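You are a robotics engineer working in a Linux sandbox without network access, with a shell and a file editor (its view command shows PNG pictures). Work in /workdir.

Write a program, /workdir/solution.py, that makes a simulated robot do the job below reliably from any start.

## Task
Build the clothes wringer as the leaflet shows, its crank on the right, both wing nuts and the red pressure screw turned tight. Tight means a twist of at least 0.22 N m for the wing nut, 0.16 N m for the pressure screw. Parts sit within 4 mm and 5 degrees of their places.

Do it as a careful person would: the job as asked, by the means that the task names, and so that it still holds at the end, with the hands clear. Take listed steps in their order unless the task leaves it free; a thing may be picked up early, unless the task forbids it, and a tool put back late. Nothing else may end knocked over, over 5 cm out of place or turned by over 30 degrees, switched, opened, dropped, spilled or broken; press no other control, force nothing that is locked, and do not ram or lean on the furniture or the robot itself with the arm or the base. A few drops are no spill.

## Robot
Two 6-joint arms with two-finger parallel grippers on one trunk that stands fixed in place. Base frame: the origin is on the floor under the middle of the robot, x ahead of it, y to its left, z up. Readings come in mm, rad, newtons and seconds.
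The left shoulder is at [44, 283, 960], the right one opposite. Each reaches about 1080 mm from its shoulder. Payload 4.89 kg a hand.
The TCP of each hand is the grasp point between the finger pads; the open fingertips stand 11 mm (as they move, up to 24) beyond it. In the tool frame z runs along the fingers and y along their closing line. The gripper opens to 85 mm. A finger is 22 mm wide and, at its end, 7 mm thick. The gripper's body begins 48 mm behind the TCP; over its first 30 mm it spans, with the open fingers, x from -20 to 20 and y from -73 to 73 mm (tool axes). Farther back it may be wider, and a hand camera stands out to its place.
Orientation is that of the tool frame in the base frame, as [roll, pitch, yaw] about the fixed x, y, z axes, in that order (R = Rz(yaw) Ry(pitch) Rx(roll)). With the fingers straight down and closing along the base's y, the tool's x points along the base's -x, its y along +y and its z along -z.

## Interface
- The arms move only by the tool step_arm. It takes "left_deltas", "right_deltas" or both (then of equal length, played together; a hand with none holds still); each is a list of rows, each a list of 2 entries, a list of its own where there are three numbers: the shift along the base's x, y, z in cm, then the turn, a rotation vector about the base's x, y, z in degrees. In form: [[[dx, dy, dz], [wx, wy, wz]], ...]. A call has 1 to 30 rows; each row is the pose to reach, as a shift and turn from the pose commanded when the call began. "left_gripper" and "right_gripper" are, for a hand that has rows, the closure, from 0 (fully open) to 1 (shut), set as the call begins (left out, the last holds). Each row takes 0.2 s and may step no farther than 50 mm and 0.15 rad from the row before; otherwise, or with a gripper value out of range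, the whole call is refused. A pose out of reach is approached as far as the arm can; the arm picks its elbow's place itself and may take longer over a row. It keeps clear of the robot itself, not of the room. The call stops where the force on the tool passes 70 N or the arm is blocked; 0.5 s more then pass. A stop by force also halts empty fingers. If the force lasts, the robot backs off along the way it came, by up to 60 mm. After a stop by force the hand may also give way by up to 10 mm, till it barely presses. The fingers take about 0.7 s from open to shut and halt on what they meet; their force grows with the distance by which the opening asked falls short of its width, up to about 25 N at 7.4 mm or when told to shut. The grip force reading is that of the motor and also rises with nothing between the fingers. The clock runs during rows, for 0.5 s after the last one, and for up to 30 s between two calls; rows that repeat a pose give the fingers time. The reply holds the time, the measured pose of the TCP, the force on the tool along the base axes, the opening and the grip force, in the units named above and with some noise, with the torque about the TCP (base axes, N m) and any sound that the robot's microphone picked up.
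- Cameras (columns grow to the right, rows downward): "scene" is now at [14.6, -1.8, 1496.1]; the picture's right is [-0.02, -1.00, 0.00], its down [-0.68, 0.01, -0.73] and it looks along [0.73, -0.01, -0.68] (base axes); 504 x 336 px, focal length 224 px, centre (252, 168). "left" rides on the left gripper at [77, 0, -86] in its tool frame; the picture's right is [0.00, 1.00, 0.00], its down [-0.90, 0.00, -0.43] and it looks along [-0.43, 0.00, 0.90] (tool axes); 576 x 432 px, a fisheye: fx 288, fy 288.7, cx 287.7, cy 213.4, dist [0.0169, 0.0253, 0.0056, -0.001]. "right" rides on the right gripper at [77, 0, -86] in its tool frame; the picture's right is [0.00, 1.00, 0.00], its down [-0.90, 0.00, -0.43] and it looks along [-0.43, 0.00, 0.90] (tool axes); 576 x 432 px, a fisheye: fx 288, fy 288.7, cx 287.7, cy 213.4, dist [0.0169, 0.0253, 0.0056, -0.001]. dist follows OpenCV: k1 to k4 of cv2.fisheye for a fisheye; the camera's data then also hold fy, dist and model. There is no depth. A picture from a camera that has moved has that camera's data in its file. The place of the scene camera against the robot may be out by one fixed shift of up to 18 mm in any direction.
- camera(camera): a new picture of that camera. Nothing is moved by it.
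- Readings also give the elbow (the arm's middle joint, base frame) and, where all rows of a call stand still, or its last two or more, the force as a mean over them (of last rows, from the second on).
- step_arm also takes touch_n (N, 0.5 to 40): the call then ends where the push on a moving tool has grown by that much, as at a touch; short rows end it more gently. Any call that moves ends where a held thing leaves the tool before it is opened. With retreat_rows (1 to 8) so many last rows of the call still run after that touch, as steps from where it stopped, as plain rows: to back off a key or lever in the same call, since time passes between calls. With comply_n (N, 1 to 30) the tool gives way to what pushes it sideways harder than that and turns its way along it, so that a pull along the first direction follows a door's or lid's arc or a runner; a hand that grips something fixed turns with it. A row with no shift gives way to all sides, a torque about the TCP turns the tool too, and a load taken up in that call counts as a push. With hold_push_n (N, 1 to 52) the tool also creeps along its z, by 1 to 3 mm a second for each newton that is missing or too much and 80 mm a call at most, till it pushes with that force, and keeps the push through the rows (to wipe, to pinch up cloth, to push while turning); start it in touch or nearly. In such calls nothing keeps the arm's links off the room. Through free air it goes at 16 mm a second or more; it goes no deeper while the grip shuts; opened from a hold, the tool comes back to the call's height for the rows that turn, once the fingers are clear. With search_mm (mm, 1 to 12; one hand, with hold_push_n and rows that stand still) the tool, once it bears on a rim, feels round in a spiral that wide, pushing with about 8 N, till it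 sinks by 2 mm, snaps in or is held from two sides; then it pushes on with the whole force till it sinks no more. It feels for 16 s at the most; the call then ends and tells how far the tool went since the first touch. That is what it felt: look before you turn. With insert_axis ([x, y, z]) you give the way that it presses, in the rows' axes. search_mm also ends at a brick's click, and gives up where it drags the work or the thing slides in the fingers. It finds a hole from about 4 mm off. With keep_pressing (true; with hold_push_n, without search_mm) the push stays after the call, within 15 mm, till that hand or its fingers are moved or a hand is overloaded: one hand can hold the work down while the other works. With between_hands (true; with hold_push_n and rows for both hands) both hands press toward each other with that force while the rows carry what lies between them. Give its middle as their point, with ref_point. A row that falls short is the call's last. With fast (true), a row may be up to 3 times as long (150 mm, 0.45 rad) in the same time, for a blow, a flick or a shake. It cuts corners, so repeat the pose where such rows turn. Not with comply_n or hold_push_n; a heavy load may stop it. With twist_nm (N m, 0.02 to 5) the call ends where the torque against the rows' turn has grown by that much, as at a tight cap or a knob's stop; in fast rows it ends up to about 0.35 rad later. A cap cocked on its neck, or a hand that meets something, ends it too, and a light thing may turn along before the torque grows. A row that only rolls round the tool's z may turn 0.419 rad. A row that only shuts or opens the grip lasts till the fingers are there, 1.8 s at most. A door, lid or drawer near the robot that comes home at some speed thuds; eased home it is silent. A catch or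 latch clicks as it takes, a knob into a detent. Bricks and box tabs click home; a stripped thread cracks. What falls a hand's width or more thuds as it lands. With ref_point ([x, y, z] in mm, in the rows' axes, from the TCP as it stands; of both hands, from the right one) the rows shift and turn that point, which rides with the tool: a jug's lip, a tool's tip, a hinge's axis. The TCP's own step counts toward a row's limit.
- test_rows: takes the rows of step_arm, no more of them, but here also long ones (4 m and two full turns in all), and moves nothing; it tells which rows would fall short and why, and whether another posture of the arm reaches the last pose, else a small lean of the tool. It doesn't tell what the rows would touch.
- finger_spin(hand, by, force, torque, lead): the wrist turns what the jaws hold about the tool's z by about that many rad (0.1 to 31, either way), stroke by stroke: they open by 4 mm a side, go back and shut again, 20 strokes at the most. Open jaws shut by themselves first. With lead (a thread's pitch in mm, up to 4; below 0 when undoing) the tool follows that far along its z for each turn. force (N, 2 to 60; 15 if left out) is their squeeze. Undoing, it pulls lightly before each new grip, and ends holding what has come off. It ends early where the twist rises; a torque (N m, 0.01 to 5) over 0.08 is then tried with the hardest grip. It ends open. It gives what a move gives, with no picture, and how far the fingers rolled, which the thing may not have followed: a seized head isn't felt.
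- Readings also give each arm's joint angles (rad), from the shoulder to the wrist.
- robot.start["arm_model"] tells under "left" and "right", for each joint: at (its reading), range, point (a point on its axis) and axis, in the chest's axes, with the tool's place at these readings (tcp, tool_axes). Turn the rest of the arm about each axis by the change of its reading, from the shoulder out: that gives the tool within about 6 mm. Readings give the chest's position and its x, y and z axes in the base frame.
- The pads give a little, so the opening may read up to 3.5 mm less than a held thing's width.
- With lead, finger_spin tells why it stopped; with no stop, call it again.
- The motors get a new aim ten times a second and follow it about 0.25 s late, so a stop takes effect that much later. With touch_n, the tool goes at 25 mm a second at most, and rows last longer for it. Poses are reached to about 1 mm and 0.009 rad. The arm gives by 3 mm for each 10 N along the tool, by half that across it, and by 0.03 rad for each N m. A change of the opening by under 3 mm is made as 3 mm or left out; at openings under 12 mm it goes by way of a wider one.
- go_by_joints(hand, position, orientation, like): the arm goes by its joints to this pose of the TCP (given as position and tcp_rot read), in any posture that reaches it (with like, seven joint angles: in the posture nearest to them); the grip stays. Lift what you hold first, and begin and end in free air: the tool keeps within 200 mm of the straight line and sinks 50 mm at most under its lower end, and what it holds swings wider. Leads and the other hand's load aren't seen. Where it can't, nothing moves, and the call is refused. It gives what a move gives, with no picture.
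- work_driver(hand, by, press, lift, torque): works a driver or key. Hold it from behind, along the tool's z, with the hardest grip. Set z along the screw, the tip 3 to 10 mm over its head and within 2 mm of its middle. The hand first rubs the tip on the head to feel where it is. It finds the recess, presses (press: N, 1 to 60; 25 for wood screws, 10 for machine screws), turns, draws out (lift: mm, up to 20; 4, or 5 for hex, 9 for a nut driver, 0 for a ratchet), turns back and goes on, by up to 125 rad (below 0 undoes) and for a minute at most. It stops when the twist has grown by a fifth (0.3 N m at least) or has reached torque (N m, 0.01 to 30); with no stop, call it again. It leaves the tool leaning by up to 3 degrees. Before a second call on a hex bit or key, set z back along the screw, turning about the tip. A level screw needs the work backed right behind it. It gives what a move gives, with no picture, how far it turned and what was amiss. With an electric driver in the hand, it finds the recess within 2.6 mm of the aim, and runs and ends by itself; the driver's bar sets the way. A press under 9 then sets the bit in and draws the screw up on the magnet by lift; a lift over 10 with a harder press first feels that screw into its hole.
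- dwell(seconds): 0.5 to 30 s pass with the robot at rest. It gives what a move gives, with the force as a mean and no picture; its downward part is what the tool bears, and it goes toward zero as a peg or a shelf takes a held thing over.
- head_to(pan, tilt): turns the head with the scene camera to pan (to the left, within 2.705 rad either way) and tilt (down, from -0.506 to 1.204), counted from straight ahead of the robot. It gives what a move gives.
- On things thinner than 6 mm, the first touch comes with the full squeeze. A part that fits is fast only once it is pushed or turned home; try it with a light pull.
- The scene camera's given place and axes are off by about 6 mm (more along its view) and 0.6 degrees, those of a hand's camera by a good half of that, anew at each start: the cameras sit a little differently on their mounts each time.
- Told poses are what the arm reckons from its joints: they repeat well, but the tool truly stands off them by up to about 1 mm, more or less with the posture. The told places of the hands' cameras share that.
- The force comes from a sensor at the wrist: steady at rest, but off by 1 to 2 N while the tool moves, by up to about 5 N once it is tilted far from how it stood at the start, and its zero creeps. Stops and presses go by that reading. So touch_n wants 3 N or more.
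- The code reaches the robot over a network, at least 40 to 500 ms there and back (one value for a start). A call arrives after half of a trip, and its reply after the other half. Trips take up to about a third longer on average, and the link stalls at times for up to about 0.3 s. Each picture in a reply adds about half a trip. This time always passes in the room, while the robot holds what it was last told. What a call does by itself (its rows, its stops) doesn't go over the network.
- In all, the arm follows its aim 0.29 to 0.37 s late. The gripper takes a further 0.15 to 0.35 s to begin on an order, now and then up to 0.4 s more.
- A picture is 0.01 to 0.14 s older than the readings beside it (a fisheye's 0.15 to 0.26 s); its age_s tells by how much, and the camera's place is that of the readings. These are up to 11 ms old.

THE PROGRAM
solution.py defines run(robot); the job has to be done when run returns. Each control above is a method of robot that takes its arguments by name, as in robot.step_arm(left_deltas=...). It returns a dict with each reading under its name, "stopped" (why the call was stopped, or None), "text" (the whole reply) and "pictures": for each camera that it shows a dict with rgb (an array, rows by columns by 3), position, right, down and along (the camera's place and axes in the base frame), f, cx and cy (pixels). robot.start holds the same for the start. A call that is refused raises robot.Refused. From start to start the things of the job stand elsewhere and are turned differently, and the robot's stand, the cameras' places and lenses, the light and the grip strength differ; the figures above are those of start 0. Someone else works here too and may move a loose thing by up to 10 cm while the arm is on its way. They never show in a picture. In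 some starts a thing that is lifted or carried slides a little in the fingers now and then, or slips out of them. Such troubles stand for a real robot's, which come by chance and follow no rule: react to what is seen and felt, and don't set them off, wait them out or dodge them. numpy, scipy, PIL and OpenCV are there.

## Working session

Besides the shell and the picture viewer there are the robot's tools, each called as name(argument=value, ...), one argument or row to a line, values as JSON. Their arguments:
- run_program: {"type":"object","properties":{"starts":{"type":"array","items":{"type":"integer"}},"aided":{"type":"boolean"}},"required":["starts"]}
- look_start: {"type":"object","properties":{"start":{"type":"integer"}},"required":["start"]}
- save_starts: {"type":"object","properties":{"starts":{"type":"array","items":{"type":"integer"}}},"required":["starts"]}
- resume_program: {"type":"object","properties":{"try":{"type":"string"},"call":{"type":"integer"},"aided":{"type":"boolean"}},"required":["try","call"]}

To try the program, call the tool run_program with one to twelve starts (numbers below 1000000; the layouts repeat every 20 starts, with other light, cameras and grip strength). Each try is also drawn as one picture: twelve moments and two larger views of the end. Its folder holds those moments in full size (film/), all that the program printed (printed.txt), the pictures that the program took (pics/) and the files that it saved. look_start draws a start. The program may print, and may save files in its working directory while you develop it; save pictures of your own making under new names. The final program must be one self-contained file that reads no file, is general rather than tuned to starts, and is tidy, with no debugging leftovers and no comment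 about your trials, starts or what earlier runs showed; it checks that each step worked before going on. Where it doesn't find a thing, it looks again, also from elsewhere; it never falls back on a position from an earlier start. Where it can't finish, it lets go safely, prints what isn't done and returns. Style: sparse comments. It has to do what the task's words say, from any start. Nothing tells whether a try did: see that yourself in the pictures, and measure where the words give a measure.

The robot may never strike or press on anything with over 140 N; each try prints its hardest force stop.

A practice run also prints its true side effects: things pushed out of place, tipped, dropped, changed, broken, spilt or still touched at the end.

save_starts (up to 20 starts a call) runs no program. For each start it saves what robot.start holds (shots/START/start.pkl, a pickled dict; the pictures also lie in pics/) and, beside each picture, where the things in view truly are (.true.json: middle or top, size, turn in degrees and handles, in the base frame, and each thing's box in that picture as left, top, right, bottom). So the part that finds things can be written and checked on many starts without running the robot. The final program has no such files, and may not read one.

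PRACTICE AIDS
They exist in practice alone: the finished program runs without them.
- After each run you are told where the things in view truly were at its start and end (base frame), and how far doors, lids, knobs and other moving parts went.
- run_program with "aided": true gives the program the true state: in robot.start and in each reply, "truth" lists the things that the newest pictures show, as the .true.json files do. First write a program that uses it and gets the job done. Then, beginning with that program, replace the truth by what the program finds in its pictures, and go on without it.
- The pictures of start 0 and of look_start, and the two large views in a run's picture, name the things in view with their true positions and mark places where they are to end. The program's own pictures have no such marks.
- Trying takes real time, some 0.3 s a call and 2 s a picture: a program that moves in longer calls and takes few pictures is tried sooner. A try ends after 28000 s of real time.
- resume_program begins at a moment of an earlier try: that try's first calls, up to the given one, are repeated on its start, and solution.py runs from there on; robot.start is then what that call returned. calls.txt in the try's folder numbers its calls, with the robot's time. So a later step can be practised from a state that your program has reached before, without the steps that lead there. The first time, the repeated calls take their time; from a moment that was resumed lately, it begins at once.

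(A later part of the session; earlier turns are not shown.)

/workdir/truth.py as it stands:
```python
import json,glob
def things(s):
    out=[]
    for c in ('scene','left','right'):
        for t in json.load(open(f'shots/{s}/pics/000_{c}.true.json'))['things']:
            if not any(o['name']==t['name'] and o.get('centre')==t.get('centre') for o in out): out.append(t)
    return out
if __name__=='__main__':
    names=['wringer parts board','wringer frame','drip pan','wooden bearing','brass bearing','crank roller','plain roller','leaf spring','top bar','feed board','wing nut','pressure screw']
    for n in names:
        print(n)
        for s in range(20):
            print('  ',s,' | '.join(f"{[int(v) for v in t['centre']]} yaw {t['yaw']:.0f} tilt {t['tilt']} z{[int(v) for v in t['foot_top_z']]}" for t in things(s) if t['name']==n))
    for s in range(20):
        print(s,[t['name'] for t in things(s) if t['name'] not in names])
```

```bash
cd /workdir && cat src/a_geom.py src/b_shapes.py
```

```text
import copy
import itertools
from functools import cached_property, lru_cache

import cv2
import numpy as np
from scipy.spatial import ConvexHull
from scipy.spatial.distance import cdist
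from scipy.spatial.transform import Rotation

# ---------------------------------------------------------------- geometry (mm, 4x4 poses)

EX, EY, EZ = np.eye(3)


def unit(v):
    v = np.asarray(v, float)
    return v / np.linalg.norm(v, axis=-1, keepdims=True)


def pose(p=(0, 0, 0), R=np.eye(3)):
    T = np.eye(4)
    T[:3, :3], T[:3, 3] = R, p
    return T


def shift(x=0, y=0, z=0):
    return pose((x, y, z))


def rotation(vector):
    return Rotation.from_rotvec(vector).as_matrix()


def rotvec(R):
    return Rotation.from_matrix(R[..., :3, :3]).as_rotvec()


def turn(axis, degrees):
    return pose(R=rotation(unit(axis) * np.radians(degrees)))


def rx(degrees):
    return turn(EX, degrees)


def ry(degrees):
    return turn(EY, degrees)


def rz(degrees):
    return turn(EZ, degrees)


def inv(T):
    return pose(-T[:3, :3].T @ T[:3, 3], T[:3, :3].T)


def place(T, points):
    return np.asarray(points, float) @ T[:3, :3].T + T[:3, 3]


def nudged(T, d):
    """T shifted by d[:3] and turned about its own origin by d[3:], in the outer axes."""
    return pose(T[:3, 3] + d[:3], rotation(d[3:]) @ T[:3, :3])


def difference(A, B):
    return np.r_[A[:3, 3] - B[:3, 3], rotvec(A[:3, :3] @ B[:3, :3].T)]


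def apart(A, B):
    d = difference(A, B)
    return np.linalg.norm(d[:3]), np.degrees(np.linalg.norm(d[3:]))


def blend(A, B, share):
    return nudged(A, share * difference(B, A))


def heading(T):
    return np.degrees(np.arctan2(T[1, 0], T[0, 0]))


def slope(a, b=EZ):
    return np.degrees(np.arccos(np.clip(unit(a) @ unit(b), -1, 1)))


def box(x, y, z):
    return np.array([(a, b, c) for a in x for b in y for c in z], float)


def prism(outline, axis, ends):
    return np.array([np.insert(np.array(p, float), axis, e) for p in outline for e in ends])


def rod(axis, profile, at=(0, 0), sides=20):
    """A convex turned body; profile holds (place along the axis, radius)."""
    a = np.arange(sides) * 2 * np.pi / sides
    ring = np.c_[np.cos(a), np.sin(a)]
    return np.vstack([np.insert(at + r * ring, axis, s, axis=1) for s, r in profile])


def mirrored(axis, *solids):
    sign = np.where(np.arange(3) == axis, -1, 1)
    return [s * k for s in solids for k in (1, sign)]


class Shape:
    """A union of convex solids, with points along its edges; rims are circles drawn on its faces."""

    def __init__(self, solids, step, rims=()):
        self.corners = np.vstack(solids)
        self.low, self.high = np.array([s.min(0) for s in solids]), np.array([s.max(0) for s in solids])
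        self.middle = (self.low.min(0) + self.high.max(0)) / 2
        self.half = (self.high.max(0) - self.low.min(0)) / 2
        planes, edges = [], []
        for solid in solids:
            hull = ConvexHull(solid)
            planes.append(np.unique(hull.equations.round(5), axis=0))
            for i, (corners, neighbours) in enumerate(zip(hull.simplices, hull.neighbors)):
                for k, j in enumerate(neighbours):
                    n, m = hull.equations[[i, j], :3]
                    if i < j and n @ m < 0.9995:
                        a, b = solid[np.delete(corners, k)]
                        count = max(1, round(np.linalg.norm(b - a) / step))
                        share = np.linalg.norm(b - a) / step / count
                        edges += [np.r_[a + (b - a) * (s + 0.5) / count, unit(b - a), n, m, share]
                                  for s in range(count)]
        self.planes = np.vstack(planes)
        self.first = np.cumsum([0] + [len(p) for p in planes[:-1]])
        edges = np.array(edges)
        p, n, m = edges[:, :3], edges[:, 6:9], edges[:, 9:12]
        square = lambda a, b: unit(a - b * (a * b).sum(1, keepdims=True))
        seam = ((self.distance(p + 0.3 * square(m, n) - 0.05 * n) < 0)
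                & (self.distance(p + 0.3 * square(m, n) + 0.05 * n) > 0))
        seam |= ((self.distance(p + 0.3 * square(n, m) - 0.05 * m) < 0)
                 & (self.distance(p + 0.3 * square(n, m) + 0.05 * m) > 0))
        edges = [edges[~seam & (self.distance(p) > -0.02)]]
        for x, y, z, radius, up in rims:
            count = max(10, round(2 * np.pi * radius / min(step, 2)))
            for a in np.arange(count) * 2 * np.pi / count:
                out = np.array([np.cos(a), np.sin(a), 0])
                edges.append(np.r_[(x, y, z) + radius * out, np.cross(EZ, out), up * EZ, up * EZ, 1][None])
        edges = np.vstack(edges)
        self.points, self.tangents, self.left, self.right = (edges[:, k:k + 3] for k in (0, 3, 6, 9))
        self.shares = edges[:, 12]
        bend = (self.left * self.right).sum(1)
        self.sharp = (bend < 0.8) | (bend > 0.9999)

    def distance(self, points):
        """A lower bound of the distance to the shape, below zero inside it."""
        d = points @ self.planes[:, :3].T + self.planes[:, 3]
        return np.maximum.reduceat(d, self.first, axis=1).min(1)

    def gap(self, points):
        """As distance, but exact at the corners of boxes."""
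        d = np.maximum.reduceat(points @ self.planes[:, :3].T + self.planes[:, 3], self.first, axis=1)
        beyond = np.maximum(np.maximum(self.low - points[:, None], points[:, None] - self.high), 0)
        return np.where(d > 0, np.maximum(d, np.sqrt((beyond * beyond).sum(2))), d).min(1)

    @cached_property
    def spheres(self):
        step = 4 + self.half.max() / 25
        axes = [np.linspace(-h + step / 3, h - step / 3, int(2 * h / step) + 1) for h in self.half]
        points = self.middle + box(*axes)
        points = points[self.gap(points) < step / 3]
        return np.c_[points, np.full(len(points), step / 2)]

    def blocks(self, eye, points, through=False):
        """Whether the shape lies on the line from the eye to each point (or on its extension)."""
        start = self.planes[:, :3] @ eye + self.planes[:, 3] + 0.05
        rate = (points - eye) @ self.planes[:, :3].T
        rate[np.abs(rate) < 1e-9] = 1e-9
        t = -start / rate
        enter = np.maximum.reduceat(np.where(rate < 0, t, 0), self.first, axis=1)
        leave = np.minimum.reduceat(np.where(rate > 0, t, 1e3 if through else 1), self.first, axis=1)
        return (enter < leave).any(1)

    def seen_edges(self, eye):
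        sight = eye - self.points
        a, b = (sight * self.left).sum(1) > 0, (sight * self.right).sum(1) > 0
        index = np.flatnonzero((a != b) | (a & self.sharp))
        return index[~self.blocks(eye, self.points[index])]


# ---------------------------------------------------------------- the wringer, its parts and the hand
# Frame axes: origin under the middle of the base, x away from the robot, y to the left.
# Long parts lie along their own x; a bearing's x is its axle, a nut's or screw's x runs through its wings.

POST_Y, POST_TOP, STUD_X, STUD_TOP, PEG_X, PEG_TOP, SLOT_FLOOR = 110, 178, 14, 212, -42, 112, 70
BOARD_THICKNESS, BOARD_FRONT = 9, -225


def frame_shape():
    faces = (POST_Y - 8, POST_Y + 8)
    prong = prism([(8, SLOT_FLOOR), (19.3, SLOT_FLOOR), (19.3, POST_TOP), (10, POST_TOP), (8, 174)], 1, faces)
    post = [prism([(-56, 20), (56, 20), (56, 25.5), (19.3, 50), (-19.3, 50), (-56, 25.5)], 1, faces),
            box((-19.3, 19.3), faces, (50, SLOT_FLOOR)), *mirrored(0, prong),
            prism([(-19.3, 64), (-19.3, 94), (-66.5, 94), (-66.5, 88)], 1, faces),
            rod(2, [(94, 4), (PEG_TOP - 2, 4), (PEG_TOP, 2.5)], (PEG_X, POST_Y), 12)]
    studs = [rod(2, [(POST_TOP, 3), (STUD_TOP - 2, 3), (STUD_TOP, 2)], (-s * STUD_X, s * POST_Y), 12) for s in (1, -1)]
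    ribs = mirrored(0, box((31, 37), (-68, 68), (20, 24)))
    return Shape([box((-66, 66), (-128, 128), (0, 20)), *mirrored(1, *post), *ribs, *studs], 4)


def bearing_shape(back, groove, chamfer, mouth, half_groove, half_mouth):
    horn = [(half_groove, groove), (12.85, groove), (12.85, mouth), (half_mouth, mouth), (half_groove, chamfer)]
    flange = [box((8.8, 12.6), (-12.85, 12.85), (back, groove)), *mirrored(1, prism(horn, 0, (8.8, 12.6)))]
    walls = mirrored(1, box((-8.8, 8.8), (half_groove, 6.9), (groove, mouth)))
    return Shape([box((-8.8, 8.8), (-6.9, 6.9), (back, groove)), *walls, *mirrored(0, *flange)], 1.5)


def roller_shape(crank):
    solids = [rod(0, [(-78.2, 17), (-76.2, 19), (76.2, 19), (78.2, 17)], sides=32),
              rod(0, [(-94.5, 7.3), (94.5, 7.3)], sides=16),
              rod(0, [(-126, 4.2), (131 if crank else 126, 4.2)], sides=12)]
    if crank:
        solids += [box((131, 139), (-9, 9), (-70, 9)),
                   rod(0, [(139, 5.5), (171, 11), (181, 10), (185, 7)], (0, -62), 16)]
    return Shape(solids, 4)


def spring_shape():
    arch = [(0, 17.2), (24, 16.1), (48, 12.7), (100, 0), (120, 0)]
    leaves = [prism([a, b, (b[0], b[1] + t), (a[0], a[1] + t)], 1, (-6.7, 6.7))
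              for a, b, t in zip(arch, arch[1:], (6, 6, 3, 3))]
    return Shape(mirrored(0, *leaves, box((120, 128), (-12, 12), (0, 3)))
                 + [box((-7.5, 7.5), (-7.4, 7.4), (16, 23.5))], 3)


def bar_shape():
    holes = [(s * POST_Y, s * STUD_X, z, 3.75, up) for s in (1, -1) for z, up in ((0, -1), (20, 1))]
    return Shape([box((-128, 128), (-24, 24), (0, 20))], 4, holes + [(0, 0, 20, 12, 1), (0, 0, 20, 5.5, 1)])


def feed_shape():
    holes = [(s * POST_Y, 4.3, z, 4.7, up) for s in (1, -1) for z, up in ((0, -1), (9, 1))]
    return Shape([box((-125.5, 125.5), (-23, 22), (0, 9)), box((-125.5, 125.5), (-23, -12.3), (9, 20.5))], 4, holes)


def pan_shape():
    arc = np.radians([0, 30, 60, 90])
    outline = [(a * (x - 6 + 6 * np.cos(t)), b * (y - 6 + 6 * np.sin(t)), z)
               for x, y, z in ((98.7, 28.6, 15), (96, 26.5, 0)) for a in (1, -1) for b in (1, -1) for t in arc]
    return Shape([np.array(outline)], 4)


def nut_shape():
    wing = [(5.5, 2.1), (7.8, 2.1), (19.1, 10.9), (18.7, 15.8), (17.75, 19.8), (12.7, 21.1), (9.7, 18.5), (5.9, 8.55)]
    return Shape([rod(2, [(0, 7.5), (8.3, 7.5)], sides=16), *mirrored(0, prism(wing, 1, (-2, 2)))], 1.5,
                 [(0, 0, 0, 3.2, -1), (0, 0, 8.3, 3.2, 1)])


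def screw_shape():
    handle = [(s * x, t * y, 45.5 + u * z) for x, y, z in ((25, 4, 4), (23, 6, 4), (23, 4, 6))
              for s, t, u in itertools.product((1, -1), repeat=3)]
    return Shape([rod(2, [(0, 4.2), (1, 4.8), (35, 4.8)], sides=12), rod(2, [(35, 9), (53, 9)], sides=16),
                  np.array(handle)], 2)


def fixtures_shape():
    """The rests, cradles, block and pegs of the parts board."""
    rests = [box((x - 4, x + 4), (y - 21, y + 21), (0, 7)) for x in (-26, -155) for y in (195, -347)]
    cradles = [box((x + d - 5, x + d + 5), (y - 14, y + 14), (0, 26))
               for x, y in ((-86, 274), (-90, -205)) for d in (-86, 86)]
    pegs = [box((-182.3, -177.7), (y - 2.3, y + 2.3), (0, 8)) for y in (20, -40)]
    return Shape([*rests, *cradles, *pegs, box((40, 60), (-252, -242), (0, 15)),
                  box((-195, -165), (-125, -95), (0, 40))], 4)


FRAME = frame_shape()
FIXTURES = fixtures_shape()
BOARD = Shape([box((BOARD_FRONT, 105), (-390, 390), (-BOARD_THICKNESS, 0))], 8)
TABLE = Shape([box((-290, 600), (-1100, 700), (-70, -BOARD_THICKNESS))], 2000)
KEEP_OUT = Shape([box((112, 600), (-1100, -60), (-10, 135)), box((175, 600), (-1100, 500), (-10, 275))], 2000)
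TRUNK = Shape([box((-300, 230), (-190, 190), (0, 1700))], 2000)


def fingertip(width):
    """How far beyond the TCP the fingertips stand at this opening."""
    return np.sqrt(57.5 ** 2 - (width / 2 - 5.7) ** 2) - 33


def pads_shape(width):
    t = fingertip(width)
    outline = [(s * (5 + 6 * np.cos(a)), t - 6 + 6 * np.sin(a)) for s in (1, -1) for a in np.linspace(0, np.pi / 2, 5)]
    return Shape(mirrored(1, prism(outline + [(11, t - 37.5), (-11, t - 37.5)], 1, (width / 2, width / 2 + 6.5))), 2)


@lru_cache(None)
def hand_shape(width):
    """What a hand hides from a camera."""
    a, t = width / 2, fingertip(width)
    finger = [box((-12, 12), (a - 0.5, a + 7.5), (t - 38, t + 1)),
              prism([(a + 6, t - 6), (a + 12, t - 7), (a + 16, t - 36), (a + 6, t - 38)], 0, (-9, 9)),
              prism([(a, t - 44), (a + 8, t - 37), (a + 33, t - 45), (70, -75), (62, -95), (6, -80)], 0, (-21, 21))]
    return Shape(mirrored(1, *finger) + [box((-22, 22), (-30, 30), (-100, -47)),
                                         rod(2, [(-300, 39), (-98, 39)], sides=8)], 2000)


def beads(a, b, radius, spacing=1.0):
    count = int(np.linalg.norm(np.subtract(a, b)) / (radius * spacing)) + 2
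    return np.c_[np.linspace(a, b, count), np.full(count, radius)]


@lru_cache(None)
def hand_spheres(width):
    a, t = width / 2, fingertip(width)
    swing = np.arcsin(np.clip((a - 5.7) / 57.5, -1, 1))
    knuckle = (30.6 + 31.7 * np.cos(0.6 - swing), -83 + 31.7 * np.sin(0.6 - swing))
    finger = [beads((x, a + 3.25, t - start), (x, a + 3.25, t - 34), 3.25, 1.7)
              for x, start in ((-7.6, 5), (-2.7, 3.25), (2.7, 3.25), (7.6, 5))]
    finger += [beads((x, a + 7.5, t - 11), (x, a + 10, t - 36), 4, 1.6) for x in (-4, 4)]
    for x in (-1, 0, 1):
        finger += [beads((8 * x, a + 7, t - 44), (13 * x, 12.7, -77), 7, 1.5),
                   beads((8 * x, a + 25, t - 50), (13 * x, *knuckle), 7.5, 1.5),
                   beads((8 * x, a + 12, t - 44), (8 * x, a + 18, t - 46), 7)[1:2]]
    finger = np.vstack(finger)
    ring = [(25 * np.cos(k), 25 * np.sin(k), -113, 15) for k in np.arange(8) * np.pi / 4]
    palm = [(x, y, z, 12) for x in (-9, 9) for y, z in ((-12, -60), (0, -59), (12, -60), (-32, -82), (32, -82))]
    camera = [(82, 0, -97, 19), (58, 0, -111, 12), (-37, 0, -92, 20), (-37, 0, -106, 20), (0, 0, -85, 24)]
    return np.vstack([finger, finger * (1, -1, 1, 1), ring, palm, camera, beads((0, 0, -135), (0, 0, -262), 41, 0.7)])
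```

```bash
cd /workdir && cat src/c_vision.py src/d_kin.py
```

```text
# ---------------------------------------------------------------- pictures and model fitting


class View:
    """One picture. play is how far its camera may stand off the told place (mm, rad)."""

    def __init__(self, picture, name, mount=np.eye(4), blockers=(), play=(0.25, 0.0006)):
        axes = np.c_[picture["right"], picture["down"], picture["along"]]
        self.told = pose(picture["position"], Rotation.from_matrix(axes).as_matrix())
        self.T = self.told @ mount
        self.name, self.blockers, self.play = name, list(blockers), play
        self.focal = np.array([picture["f"], picture.get("fy", picture["f"])])
        self.centre = np.array([picture["cx"], picture["cy"]]) - PIXEL_ORIGIN
        self.lens = picture.get("dist")
        self.rgb = np.ascontiguousarray(picture["rgb"], np.uint8)
        self.size = np.array(self.rgb.shape[1::-1])
        self._tensor = None

    @property
    def eye(self):
        return self.T[:3, 3]

    def bent(self, angle):
        k, a2 = self.lens, angle * angle
        return 1 + a2 * (k[0] + a2 * (k[1] + a2 * (k[2] + a2 * k[3])))

    def project(self, points):
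        p = (points - self.eye) @ self.T[:3, :3]
        if self.lens is None:
            scale = 1 / np.maximum(p[..., 2], 1)
        else:
            r = np.hypot(p[..., 0], p[..., 1]) + 1e-9
            angle = np.minimum(np.arctan2(r, p[..., 2]), 1.5)
            scale = angle * self.bent(angle) / r
        return p[..., :2] * scale[..., None] * self.focal + self.centre

    def rays(self, pixels):
        xy = (np.asarray(pixels, float) - self.centre) / self.focal
        z = np.ones(xy.shape[:-1] + (1,))
        if self.lens is not None:
            angle = r = np.linalg.norm(xy, axis=-1, keepdims=True) + 1e-9
            for _ in range(8):
                angle = r / self.bent(angle)
            xy, z = xy * np.sin(angle) / r, np.cos(angle)
        return unit(np.concatenate([xy, z], -1) @ self.T[:3, :3].T)

    def on_level(self, pixels, z):
        rays = self.rays(pixels)
        return self.eye + rays * (z - self.eye[2]) / np.minimum(rays[..., 2:], -1e-3)

    def inside(self, pixels, margin=4):
        framed = np.all((pixels > margin) & (pixels < self.size - 1 - margin), -1)
        return framed & (np.linalg.norm(pixels - self.centre, axis=-1) < 0.56 * self.size[0])

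    def open_to(self, points, others=()):
        """Which points are in the picture and not hidden by the hands or by the other bodies."""
        free = self.inside(self.project(points))
        for shape, T in self.blockers + list(others):
            if free.any():
                back = inv(T)
                free[free] = ~shape.blocks(place(back, self.eye), place(back, points[free]))
        return free

    @property
    def tensor(self):
        """Colour structure tensor at twice the resolution, relative to the brightness."""
        if self._tensor is None:
            image = cv2.resize(self.rgb.astype(np.float32), None, fx=2, fy=2, interpolation=cv2.INTER_CUBIC)
            image = cv2.GaussianBlur(image, (0, 0), 1.1)
            light = 0.4 * cv2.blur(image.mean(2), (9, 9))[..., None] + 50
            gx, gy = (cv2.Sobel(image, -1, *k, scale=25) / light for k in ((1, 0), (0, 1)))
            self._tensor = np.dstack([(gx * gx).mean(2), (gx * gy).mean(2), (gy * gy).mean(2)])
        return self._tensor

    def edge_strength(self, pixels, normals):
        xx, xy, yy = np.moveaxis(sample(self.tensor, 2 * pixels + 0.5), -1, 0)
        across = xx * normals[..., 0] ** 2 + 2 * xy * normals[..., 0] * normals[..., 1] + yy * normals[..., 1] ** 2
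        return np.sqrt(np.maximum(across - 1.5 * (xx + yy - across), 0))

    def edges_of(self, shape, T, others=()):
        """The visible edge points of a body: their index, place, pixel and normal in the picture."""
        index = shape.seen_edges(place(inv(T), self.eye))
        points = place(T, shape.points[index])
        free = self.open_to(points, others)
        index, points = index[free], points[free]
        pixels = self.project(points)
        run = self.project(points + 0.5 * shape.tangents[index] @ T[:3, :3].T) - pixels
        length = np.linalg.norm(run, axis=1)
        keep = length > 0.3 * 0.5 * self.focal[0] / np.linalg.norm(points - self.eye, axis=1)
        normals = run[keep, ::-1] * (1, -1) / length[keep, None]
        return index[keep], points[keep], pixels[keep], normals


PIXEL_ORIGIN = 0.0


def sample(image, pixels):
    flat = pixels.reshape(-1, 2).astype(np.float32)
    padded = np.pad(flat, ((0, -len(flat) % 256 + 256), (0, 0))).reshape(-1, 256, 2)
    values = cv2.remap(image, padded, None, cv2.INTER_LINEAR, borderMode=cv2.BORDER_REPLICATE)
    return values.reshape(len(padded) * 256, -1)[:len(flat)].reshape(pixels.shape[:-1] + image.shape[2:])


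def find_edges(view, pixels, normals, reach):
    """For each point, the offset along its normal to the likeliest edge, and that edge's weight."""
    steps = np.arange(-reach - 0.5, reach + 0.6, 0.5)
    g = view.edge_strength(pixels[:, None] + steps[:, None] * normals[:, None], normals[:, None])
    before, here, after = g[:, :-2], g[:, 1:-1], g[:, 2:]
    merit = (here >= before) * (here > after) * here / (here + 12) * np.exp(-(steps[1:-1] / reach) ** 2)
    best = (np.arange(len(g)), merit.argmax(1))
    a, b, c = before[best], here[best], after[best]
    offsets = steps[1:-1][best[1]] + 0.25 * (a - c) / np.minimum(a - 2 * b + c, -1e-6)
    found = merit[best] > 0
    return np.where(found, offsets, 0), found * b * b / (b * b + 25)


class Body:
    """A shape being fitted. spread: how far it may lie from T (three shifts, three turns) in the given axes."""

    def __init__(self, shape, T, spread=(8, 8, 8, 0.2, 0.2, 0.2), axes=np.eye(3)):
        self.shape, self.T, self.prior = shape, T, T
        self.stiffness = np.kron(np.eye(2), axes[:3, :3]).T / np.array(spread, float)[:, None]
        self.support, self.count, self.doubt = 0.0, 0.0, np.full(6, np.inf)


def fit(bodies, views, others=(), reaches=(5, 3, 2, 1.5), mounts=False):
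    """Moves the bodies, and within their play the cameras, until the model's edges lie on the pictures' edges."""
    names = sorted({v.name for v in views}) if mounts else []
    count = 6 * (len(bodies) + len(views) + len(names))
    block = lambda k: slice(6 * k, 6 * k + 6)
    start = [v.T for v in views]
    x = np.zeros(count)
    lead = 6 * len(bodies)
    stiff = 1 / np.repeat([v.play for v in views] + [(3, 0.006)] * len(names), 3, axis=1).ravel()
    for reach in np.repeat(reaches, 2):
        rows, misses, weights, owners = [], [], [], []
        for j, view in enumerate(views):
            for i, body in enumerate(bodies):
                around = [(b.shape, b.T) for b in bodies if b is not body] + list(others)
                index, points, pixels, normals = view.edges_of(body.shape, body.T, around)
                if not len(index):
                    continue
                offsets, weight = find_edges(view, pixels, normals, reach)
                g = np.stack([((view.project(points + 0.1 * e) - pixels) * normals).sum(1) for e in np.eye(3)], 1) / 0.1
                J = np.zeros((len(index), count))
                J[:, block(i)] = np.c_[g, np.cross(points - body.T[:3, 3], g)]
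                R = view.T[:3, :3]
                J[:, block(len(bodies) + j)] = -np.c_[g @ R, np.cross(points - view.eye, g) @ R]
                if mounts:
                    J[:, block(len(bodies) + len(views) + names.index(view.name))] = J[:, block(len(bodies) + j)]
                share = body.shape.shares[index]
                rows.append(J)
                misses.append(offsets)
                weights.append(weight * share)
                owners.append(np.c_[np.full(len(index), i), share])
        if not rows:
            break
        J, miss, weight, owner = np.vstack(rows), np.concatenate(misses), np.concatenate(weights), np.vstack(owners)
        H0, pull = np.zeros((count, count)), np.zeros(count)
        H0[lead:, lead:], pull[lead:] = np.diag(stiff ** 2), -stiff ** 2 * x[lead:]
        for i, body in enumerate(bodies):
            H0[block(i), block(i)] = body.stiffness.T @ body.stiffness
            pull[block(i)] = H0[block(i), block(i)] @ difference(body.prior, body.T)
        d = np.zeros(count)
        for scale in (reach, reach / 2, reach / 3, reach / 3):
            w = weight / (1 + ((miss - J @ d) / scale) ** 2) ** 2
            H = (J.T * w) @ J + H0
            d = np.linalg.solve(H, J.T @ (w * miss) + pull)
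        x += d
        doubt = np.sqrt(np.diag(np.linalg.inv(H)))
        for i, body in enumerate(bodies):
            mine = owner[:, 0] == i
            body.T, body.doubt, body.count = nudged(body.T, d[block(i)]), doubt[block(i)], owner[mine, 1].sum()
            body.support = (weight * np.exp(-((miss - J @ d) / 0.9) ** 2))[mine].sum() / max(body.count, 1)
        for j, view in enumerate(views):
            own = x[block(len(bodies) + j)]
            if mounts:
                own = own + x[block(len(bodies) + len(views) + names.index(view.name))]
            view.T = start[j] @ nudged(np.eye(4), own)
    return {name: nudged(np.eye(4), x[block(len(bodies) + len(views) + k)]) for k, name in enumerate(names)}


# ---------------------------------------------------------------- kinematics, collisions and paths

UPPER_ARM, FOREARM, WRIST_SIDE, WRIST_LINK, HAND = 425.0, 392.0, 134.0, 100.0, 242.0
JOINT_LOW = np.array([-1.5, -1.2, 0.25, -1.0, 0.3, -2.95])
JOINT_HIGH = np.array([1.5, 1.85, 2.7, 4.6, 2.84, 2.95])
LEVERS = np.array([900, 900, 600, 350, 300, 150])
DOWN = np.diag([-1.0, 1, -1, 1])
LENS = np.array([77.0, 0, -86])
SIGHT = unit([-0.43, 0, 0.9])

# Spheres over the links: weights of (root, elbow, wrist, bend, head, link axis, sideways axis), and the radius.
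LINK_SPHERES = np.array(
    [(0, 0, 0, 1, 0, k, 0, 43) for k in (-20, 10, 40, 70)]
    + [(0, 0, 1, 0, 0, 0, k, 44) for k in (-100, -70, -40, -10, 20)]
    + [(0, k, 1 - k, 0, 0, 0, 0, 44 + 18 * k) for k in np.linspace(0.1, 1, 10)]
    + [(k, 1 - k, 0, 0, 0, 0, -138, 66) for k in np.linspace(0, 0.75, 6)])


def cross(a, b):
    return np.array([a[1] * b[2] - a[2] * b[1], a[2] * b[0] - a[0] * b[2], a[0] * b[1] - a[1] * b[0]])


class Linkage:
    """One arm in its elbow-up posture; side is 1 on the left and -1 on the right."""

    def __init__(self, side, root):
        self.side, self.root = side, root

    def chain(self, qs):
        """The tool poses and link spheres for rows of joint angles."""
        s, q = self.side, np.reshape(qs, (-1, 6)).T[..., None]
        out, across = np.cos(q[0]) * EX - s * np.sin(q[0]) * EY, s * np.sin(q[0]) * EX + np.cos(q[0]) * EY
        way = lambda angle: np.sin(angle) * out + np.cos(angle) * EZ
        elbow = self.root + UPPER_ARM * way(q[1])
        wrist = elbow + FOREARM * way(q[1] + q[2])
        link = way(q[1] + q[2] - q[3] + np.pi / 2)
        z = np.sin(q[4]) * np.cross(across, link) - s * np.cos(q[4]) * across
        x = -np.cos(q[5]) * link + s * np.sin(q[5]) * np.cross(z, link)
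        bend = wrist - s * WRIST_SIDE * across
        head = bend + WRIST_LINK * link
        tools = np.tile(np.eye(4), (len(z), 1, 1))
        tools[:, :3] = np.stack([x, np.cross(z, x), z, head + HAND * z], 2)
        centres = LINK_SPHERES[:, :7] @ np.stack([self.root + 0 * z, elbow, wrist, bend, head, link, s * across], 1)
        return tools, np.dstack([centres, np.tile(LINK_SPHERES[:, 7], (len(z), 1))])

    def spheres(self, qs, hand):
        tools, links = self.chain(qs)
        return np.concatenate([carried(tools, hand), links], 1)

    def joints(self, T, slack=0.0):
        """The joint angles for a tool pose, or None where it is out of reach."""
        s, x, z = self.side, T[:3, 0], T[:3, 2]
        head = T[:3, 3] - HAND * z - self.root
        radius2 = head[0] ** 2 + head[1] ** 2 - WRIST_SIDE ** 2
        if radius2 < 1e4:
            return None
        azimuth = np.arctan2(head[1], head[0]) + s * np.arctan2(WRIST_SIDE, np.sqrt(radius2))
        out = np.array([np.cos(azimuth), np.sin(azimuth), 0])
        across = cross(EZ, out)
        link = unit(cross(z, across) + 1e-9)
        r, h = (head - WRIST_LINK * link) @ out, head[2] - WRIST_LINK * link[2]
        cosine = (r * r + h * h - UPPER_ARM ** 2 - FOREARM ** 2) / (2 * UPPER_ARM * FOREARM)
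        if abs(cosine) > 1:
            return None
        elbow = np.arccos(cosine)
        shoulder = np.arctan2(r, h) - np.arctan2(FOREARM * np.sin(elbow), UPPER_ARM + FOREARM * cosine)
        pitch = shoulder + elbow + np.pi / 2 - np.arctan2(link @ out, link[2])
        q = np.array([-s * azimuth, shoulder, elbow, (pitch + 1.3) % (2 * np.pi) - 1.3,
                      np.arccos(np.clip(-s * (z @ across), -1, 1)),
                      np.arctan2(s * (x @ cross(z, link)), -(x @ link))])
        return q if np.all((q > JOINT_LOW - slack) & (q < JOINT_HIGH + slack)) else None

    def along(self, tools, slack=0.0):
        """The joint angles for a run of nearby poses, or None unless the arm passes through all of them."""
        qs = []
        for T in tools:
            q = self.joints(T, slack)
            if q is None or (qs and np.abs(q - qs[-1]).max() > 1):
                return None
            qs.append(q)
        return np.array(qs)


def strain(q):
    """A cost for postures near the stretched elbow, the straight wrist or the end of the last joint."""
    return np.maximum([3 * (0.55 - q[2]), 3 * (abs(q[4] - np.pi / 2) - 1), 2 * (abs(q[5]) - 2.6)], 0).sum()


def carried(poses, spheres):
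    poses = np.reshape(poses, (-1, 4, 4))
    centres = spheres[:, :3] @ poses[:, :3, :3].transpose(0, 2, 1) + poses[:, None, :3, 3]
    return np.dstack([centres, np.tile(spheres[:, 3], (len(poses), 1))])


class Cloud:
    """Spheres as an obstacle."""

    def __init__(self, spheres):
        self.centres, self.radii = spheres[:, :3], spheres[:, 3:]
        low, high = (self.centres - self.radii).min(0), (self.centres + self.radii).max(0)
        self.middle, self.half = (low + high) / 2, (high - low) / 2

    def gap(self, points):
        return (cdist(self.centres, points) - self.radii).min(0)


def clearance(spheres, obstacles, cap=15.0):
    """For each set of spheres, its least distance from the obstacles, counted up to cap."""
    flat = spheres.reshape(-1, 4)
    least = np.full(len(flat), float(cap))
    for shape, T in obstacles:
        points = (flat[:, :3] - T[:3, 3]) @ T[:3, :3]
        beyond = np.abs(points - shape.middle) - shape.half
        near = np.flatnonzero(np.maximum(np.maximum(beyond[:, 0], beyond[:, 1]), beyond[:, 2]) - flat[:, 3] < least)
        for k in range(0, len(near), 4000):
            some = near[k:k + 4000]
            least[some] = np.minimum(least[some], shape.gap(points[some]) - flat[some, 3])
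    return least.reshape(spheres.shape[:2]).min(1, initial=cap)


def find_path(linkage, start, goal, hand, obstacles, margin=14):
    """A smooth curve of joint angles that keeps clear of the obstacles, or None."""
    rise, draw_in = np.array([0, -1, 0, -1, 0, 0]), np.array([0, -0.55, 1, 0.45, 0, 0])
    random = np.random.default_rng(0)
    detours = [(k * rise, k * rise) for k in (0, 0.12, 0.25, 0.4)]
    for size in np.linspace(0.3, 1.1, 90):
        detours.append([size * (random.uniform(0, 0.8) * rise + random.uniform(-0.1, 1.3) * draw_in
                                + random.normal(0, (0.2, 0, 0, 0.4, 0.4, 0.5))) for _ in range(2)])
    ends = np.maximum(clearance(linkage.spheres([start, goal], hand), obstacles, margin), -2) - 1.5
    for first, second in detours:
        knots = np.array([start, 0.85 * start + 0.15 * goal + first, 0.15 * start + 0.85 * goal + second, goal])
        span = np.abs(np.diff(knots, axis=0) * LEVERS).sum()
        u = np.linspace(0, 1, int(span / 15) + 8)[:, None]
        qs = np.hstack([(1 - u) ** 3, 3 * u * (1 - u) ** 2, 3 * u * u * (1 - u), u ** 3]) @ knots
        low, high = np.min([JOINT_LOW, start, goal], 0) - 1e-6, np.max([JOINT_HIGH, start, goal], 0) + 1e-6
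        if np.any((qs < low) | (qs > high)):
            continue
        away = [np.linalg.norm((qs - q) * LEVERS, axis=1) for q in (start, goal)]
        needed = np.minimum(margin, np.minimum(*(end + 0.08 * d for end, d in zip(ends, away))))
        if all(np.all(clearance(linkage.spheres(qs[k::6], hand), obstacles, margin) >= needed[k::6])
               for k in (0, 3, 1, 4, 2, 5)):
            return qs
    return None


def timed(linkage, qs):
    """The tool poses, one for each row, that play a curve of joint angles with a soft start and stop."""
    tools = linkage.chain(qs)[0]
    turns = np.linalg.norm(rotvec(tools[1:, :3, :3] @ tools[:-1, :3, :3].transpose(0, 2, 1)), axis=1)
    rows = np.max([np.linalg.norm(np.diff(tools[:, :3, 3], axis=0), axis=1) / 44, turns / 0.135,
                   np.abs(np.diff(qs, axis=0)).max(1) / 0.17], 0)
    clock = np.r_[0, np.cumsum(rows + 1e-9)]
    count = int(clock[-1]) + 3
    pace = np.minimum(np.minimum(np.arange(count) + 1, count - np.arange(count)) * 0.4, 1)
    moments = np.cumsum(pace) / pace.sum() * clock[-1]
    if np.diff(np.r_[0, moments]).max() > 1:
        moments = np.linspace(0, clock[-1], count + 1)[1:]
    return list(linkage.chain(np.column_stack([np.interp(moments, clock, q) for q in qs.T]))[0])
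```

```bash
cd /workdir && cat src/f_cell.py dev/collect.py dev/fake.py
```

```text
# ---------------------------------------------------------------- the robot and what it knows of the table

OPEN = 85
AIMS = [rz(azimuth) @ ry(-lean) @ DOWN @ rz(roll) for lean in (5, 20, 35, 50, 65, 80)
        for azimuth in range(0, 360, 90 if lean < 10 else 20) for roll in range(0, 360, 45)]


class Setback(Exception):
    """A step went wrong and has to be thought over."""


class Part:
    def __init__(self, kind):
        self.kind, self.shape = kind, kind.shape
        self.T, self.seat = None, None

    @property
    def middle(self):
        return place(self.T, self.shape.middle)


class Arm:
    def __init__(self, name, side, start):
        self.name, self.side = name, side
        self.linkage = Linkage(side, np.add(start["chest position"], start["arm_model"][name]["point"][0]))
        self.home = shift(500, side * 440, 1080) @ DOWN
        self.mount, self.load, self.grip, self.other = np.eye(4), None, None, None
        self.read(start)

    def read(self, reply):
        get = lambda key: np.array(reply[f"{self.name}_{key}"], float)
        self.T = pose(get("position"), Rotation.from_euler("xyz", get("tcp_rot")).as_matrix())
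        self.q, self.width = np.delete(get("joint angles"), 2), float(get("gripper_width"))
        self.force, self.torque = get("contact_force"), get("wrist_torque")
        if self.load:
            self.load.T = self.T @ self.grip

    def hand(self, width=None):
        """The spheres of the hand and its load, in the tool's axes."""
        spheres = hand_spheres(round(self.width if width is None else width))
        return np.vstack([spheres, carried(self.grip, self.load.shape.spheres)[0]]) if self.load else spheres

    def cloud(self, poses=()):
        qs = [q for q in (self.linkage.joints(T, 0.1) for T in poses) if q is not None]
        return Cloud(self.linkage.spheres([self.q] + qs, self.hand()).reshape(-1, 4)), np.eye(4)

    def blocker(self):
        return hand_shape(round(self.width)), self.T


class Cell:
    def __init__(self, robot):
        self.robot = robot
        self.arms = [Arm("left", 1, robot.start), Arm("right", -1, robot.start)]
        self.arms[0].other, self.arms[1].other = self.arms[::-1]
        self.board, self.frame, self.parts = None, None, []

    def bodies(self, *without):
        """The frame and the parts, as pairs of shape and pose."""
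        return [(FRAME, self.frame)] + [(p.shape, p.T) for p in self.parts if p.T is not None and p not in without]

    def obstacles(self, *without):
        if self.frame is None:
            return [(TRUNK, np.eye(4))]
        held = [arm.load for arm in self.arms]
        return ([(shape, self.board) for shape in (TABLE, BOARD, FIXTURES, KEEP_OUT)] + [(TRUNK, np.eye(4))]
                + self.bodies(*without, *held))

    def follow(self, arm, poses, width=None, **options):
        """Plays tool poses as rows; returns whether a touch or a twist ended them early."""
        base = arm.T
        if width is not None:
            options[arm.name + "_gripper"] = float(np.clip(1 - width / 85.3, 0, 1))
        for k in range(0, len(poses), 30):
            steps = [difference(T, base) for T in poses[k:k + 30]]
            rows = [[(d[:3] / 10).tolist(), np.degrees(d[3:]).tolist()] for d in steps]
            try:
                reply = self.robot.step_arm(**{arm.name + "_deltas": rows}, **options)
            except self.robot.Refused as error:
                raise Setback(f"a move was refused: {error}")
            for each in self.arms:
                each.read(reply)
            stopped = reply["stopped"] or ""
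            if "left the tool" in stopped:
                raise Setback("the part slipped out of the fingers")
            if "as much as was asked" in stopped:
                return True
            if stopped or "out of reach" in reply["text"]:
                raise Setback(stopped or "a pose was out of reach")
            base = poses[k:k + 30][-1]
        return False

    def line(self, arm, goal, pace=30, **options):
        """Moves the tool straight to the goal, by pace mm a row."""
        mm, degrees = apart(goal, arm.T)
        count = int(max(mm / pace, degrees / 7)) + 1
        return self.follow(arm, [blend(arm.T, goal, (k + 1) / count) for k in range(count)] + [goal], **options)

    def settle(self, arm, goal):
        for _ in range(3):
            mm, degrees = apart(goal, arm.T)
            if mm < 0.25 and degrees < 0.12:
                break
            self.line(arm, goal, 10)

    def jaws(self, arm, width):
        self.follow(arm, [arm.T], width)

    def path_to(self, arm, goal, width=None):
        q = arm.linkage.joints(goal, 0.05)
        if q is None:
            return None
        hand = np.unique(np.vstack([arm.hand(), arm.hand(width)]), axis=0)
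        return find_path(arm.linkage, arm.q, q, hand, self.obstacles() + [arm.other.cloud()])

    def travel(self, arm, goal, width=None, path=None):
        path = self.path_to(arm, goal, width) if path is None else path
        if path is None:
            raise Setback("there is no free way for the arm")
        self.follow(arm, timed(arm.linkage, path) + [goal], width)

    def park(self, arm):
        if apart(arm.T, arm.home)[0] > 20:
            self.travel(arm, arm.home)

    def view(self, arm):
        picture = self.robot.camera(camera=arm.name)["pictures"][arm.name]
        return View(picture, arm.name, arm.mount, [arm.blocker(), arm.other.blocker()])

    def look(self, arm, points, distance, lean=25, unlike=(), hiders=(), shun=(), width=OPEN):
        """Takes a picture of the points from about this distance and lean, and from another side than the
        views in unlike. Returns None where the arm finds no such place."""
        centre, options = points.mean(0), []
        for reach in (distance, 1.3 * distance, 1.7 * distance):
            for aim in AIMS:
                sight, R = aim[:3, 2], (aim @ ry(18))[:3, :3]
                T = pose(centre - reach * sight - R @ LENS, R)
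                q = arm.linkage.joints(T, -0.05)
                if q is not None:
                    alike = sum(max(0, 50 - slope(sight, centre - v.eye)) / 15
                                + max(0, 60 - slope(R[:, 1], v.T[:3, 0])) / 60 * (v.name == arm.name) for v in unlike)
                    cost = (0.5 * np.abs(q - arm.q).max() + strain(q) + abs(slope(sight, -EZ) - lean) / 25
                            + alike + 4 * (reach / distance - 1))
                    options.append((cost, q, T))
        options.sort(key=lambda option: option[0])
        obstacles, hand, rated = self.obstacles() + [arm.other.cloud(), *shun], arm.hand(width), []
        for cost, q, T in options:
            if len(rated) > 4 and cost > sorted(r[0] for r in rated)[2]:
                break
            if clearance(arm.linkage.spheres(q, hand), obstacles, 18)[0] >= 18:
                eye = place(T, LENS)
                seen = unit(points - eye) @ T[:3, :3] @ SIGHT > 0.72
                for shape, at in [(hand_shape(width), T), arm.other.blocker(), *hiders]:
                    seen &= ~shape.blocks(place(inv(at), eye), place(inv(at), points))
                rated.append((cost + 6 * (1 - seen.mean()), T))
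        for _, T in sorted(rated, key=lambda r: r[0])[:6]:
            path = self.path_to(arm, T, width)
            if path is not None:
                self.travel(arm, T, width, path)
                return self.view(arm)
        return None
import pickle,time
class Kind:
    def __init__(s,shape): s.shape=shape
def run(robot):
    np.set_printoptions(precision=2,suppress=True,linewidth=160)
    c=Cell(robot); L,Q=c.arms; out=[]
    cam=robot.camera; seen={}
    def camera(**k):
        r=cam(**k); p=dict(r['pictures'][k['camera']]); p['rgb']=cv2.imencode('.png',p['rgb'])[1]
        out.append(dict(tag=tag,name=k['camera'],picture=p,truth=r['truth'],hands={a.name:(a.T,a.width) for a in c.arms})); 
        for t in r['truth']: seen[t['name'],tuple(t.get('centre',()))]=t
        return r
    robot.camera=camera
    tag='over'
    for a in c.arms:
        c.travel(a,shift(620,a.side*230,1090)@rz(-a.side*30)@ry(-20)@DOWN); c.view(a)
    fr=[t for t in seen.values() if t['name']=='wringer frame'][0]
    c.frame=c.board=F=shift(*fr['centre'][:2],749)@rz(fr['yaw']+90)
    for a in c.arms:
        c.park(a.other); vs=[]; tag='survey'; s=a.side
        for x,y,z,d,lean,w in (((-200,60),(170,380),(0,),320,10,85),((-250,-80),(-40,200),(0,),280,15,85),((-66,66),(0,128),(0,200),300,55,50),((-200,66),(0,330),(0,100),360,45,85),((-66,66),(-60,128),(0,180),330,25,20)):
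            t0=time.process_time(); v=c.look(a,place(F,box(x,np.array(y)*s,z)),d,lean,vs[-2:],width=w); print(a.name,v is not None and v.eye-F[:3,3],time.process_time()-t0); vs.append(v)
    small=[t for t in seen.values() if t['name'] in('wooden bearing','brass bearing','wing nut','pressure screw')]
    small.sort(key=lambda t:t['centre'][1])
    for t in small:
        a=L if t['centre'][1]>0 else Q; c.park(a.other); tag=('close',t['name'],t['centre']); vs=[]
        for lean in (15,35):
            vs.append(c.look(a,box((-15,15),(-15,15),(0,))+t['centre'],180,lean,vs,[(FRAME,F),(FIXTURES,F)]))
    pickle.dump(out,open('data.pkl','wb'))
import pickle,sys,json,numpy as np
from scipy.spatial.transform import Rotation
sys.path[:0]=['/workdir']
import truth
class Fake:
    """kinematic stand-in for the robot: moves exactly, returns the start pictures"""
    class Refused(Exception): pass
    def __init__(s,n,K):
        s.start=pickle.load(open(f'/workdir/shots/{n}/start.pkl','rb')); s.r=dict(s.start); s.K=K; s.truth=truth.things(n); s.t=0
        s.L={h:K.Linkage(k,np.array([60,420*k,960.])) for h,k in (('left',1),('right',-1))}
    def step_arm(s,**a):
        K=s.K; s.r=r=dict(s.r); r['stopped']=None; r['text']=''
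        for h in ('left','right'):
            if h+'_deltas' in a:
                T0=K.pose(r[h+'_position'],Rotation.from_euler('xyz',r[h+'_tcp_rot']).as_matrix()); P=T0
                for d,w in a[h+'_deltas']:
                    T=K.nudged(T0,np.r_[np.array(d)*10,np.radians(w)]); mm,dg=K.apart(T,P); assert mm<=50 and np.radians(dg)<=0.15,(mm,dg); P=T
                    q=s.L[h].joints(T,0.2); assert q is not None,T
                r[h+'_position']=T[:3,3]; r[h+'_tcp_rot']=Rotation.from_matrix(T[:3,:3]).as_euler('xyz'); r[h+'_joint angles']=np.insert(q,2,0)
                if h+'_gripper' in a: r[h+'_gripper_width']=85.3*(1-a[h+'_gripper'])
                s.t+=0.2*len(a[h+'_deltas'])+0.8
        return r
    def camera(s,camera):
        r=dict(s.r); p=dict(s.start['pictures'][camera]); K=s.K
        T=lambda r:K.pose(r[camera+'_position'],Rotation.from_euler('xyz',r[camera+'_tcp_rot']).as_matrix())
        D=T(r)@K.inv(T(s.start)); p['position']=K.place(D,p['position'])
        for k in ('right','down','along'): p[k]=D[:3,:3]@p[k]
        r['pictures']={camera:p}; r['truth']=s.truth; s.t+=0.3
        return r
```

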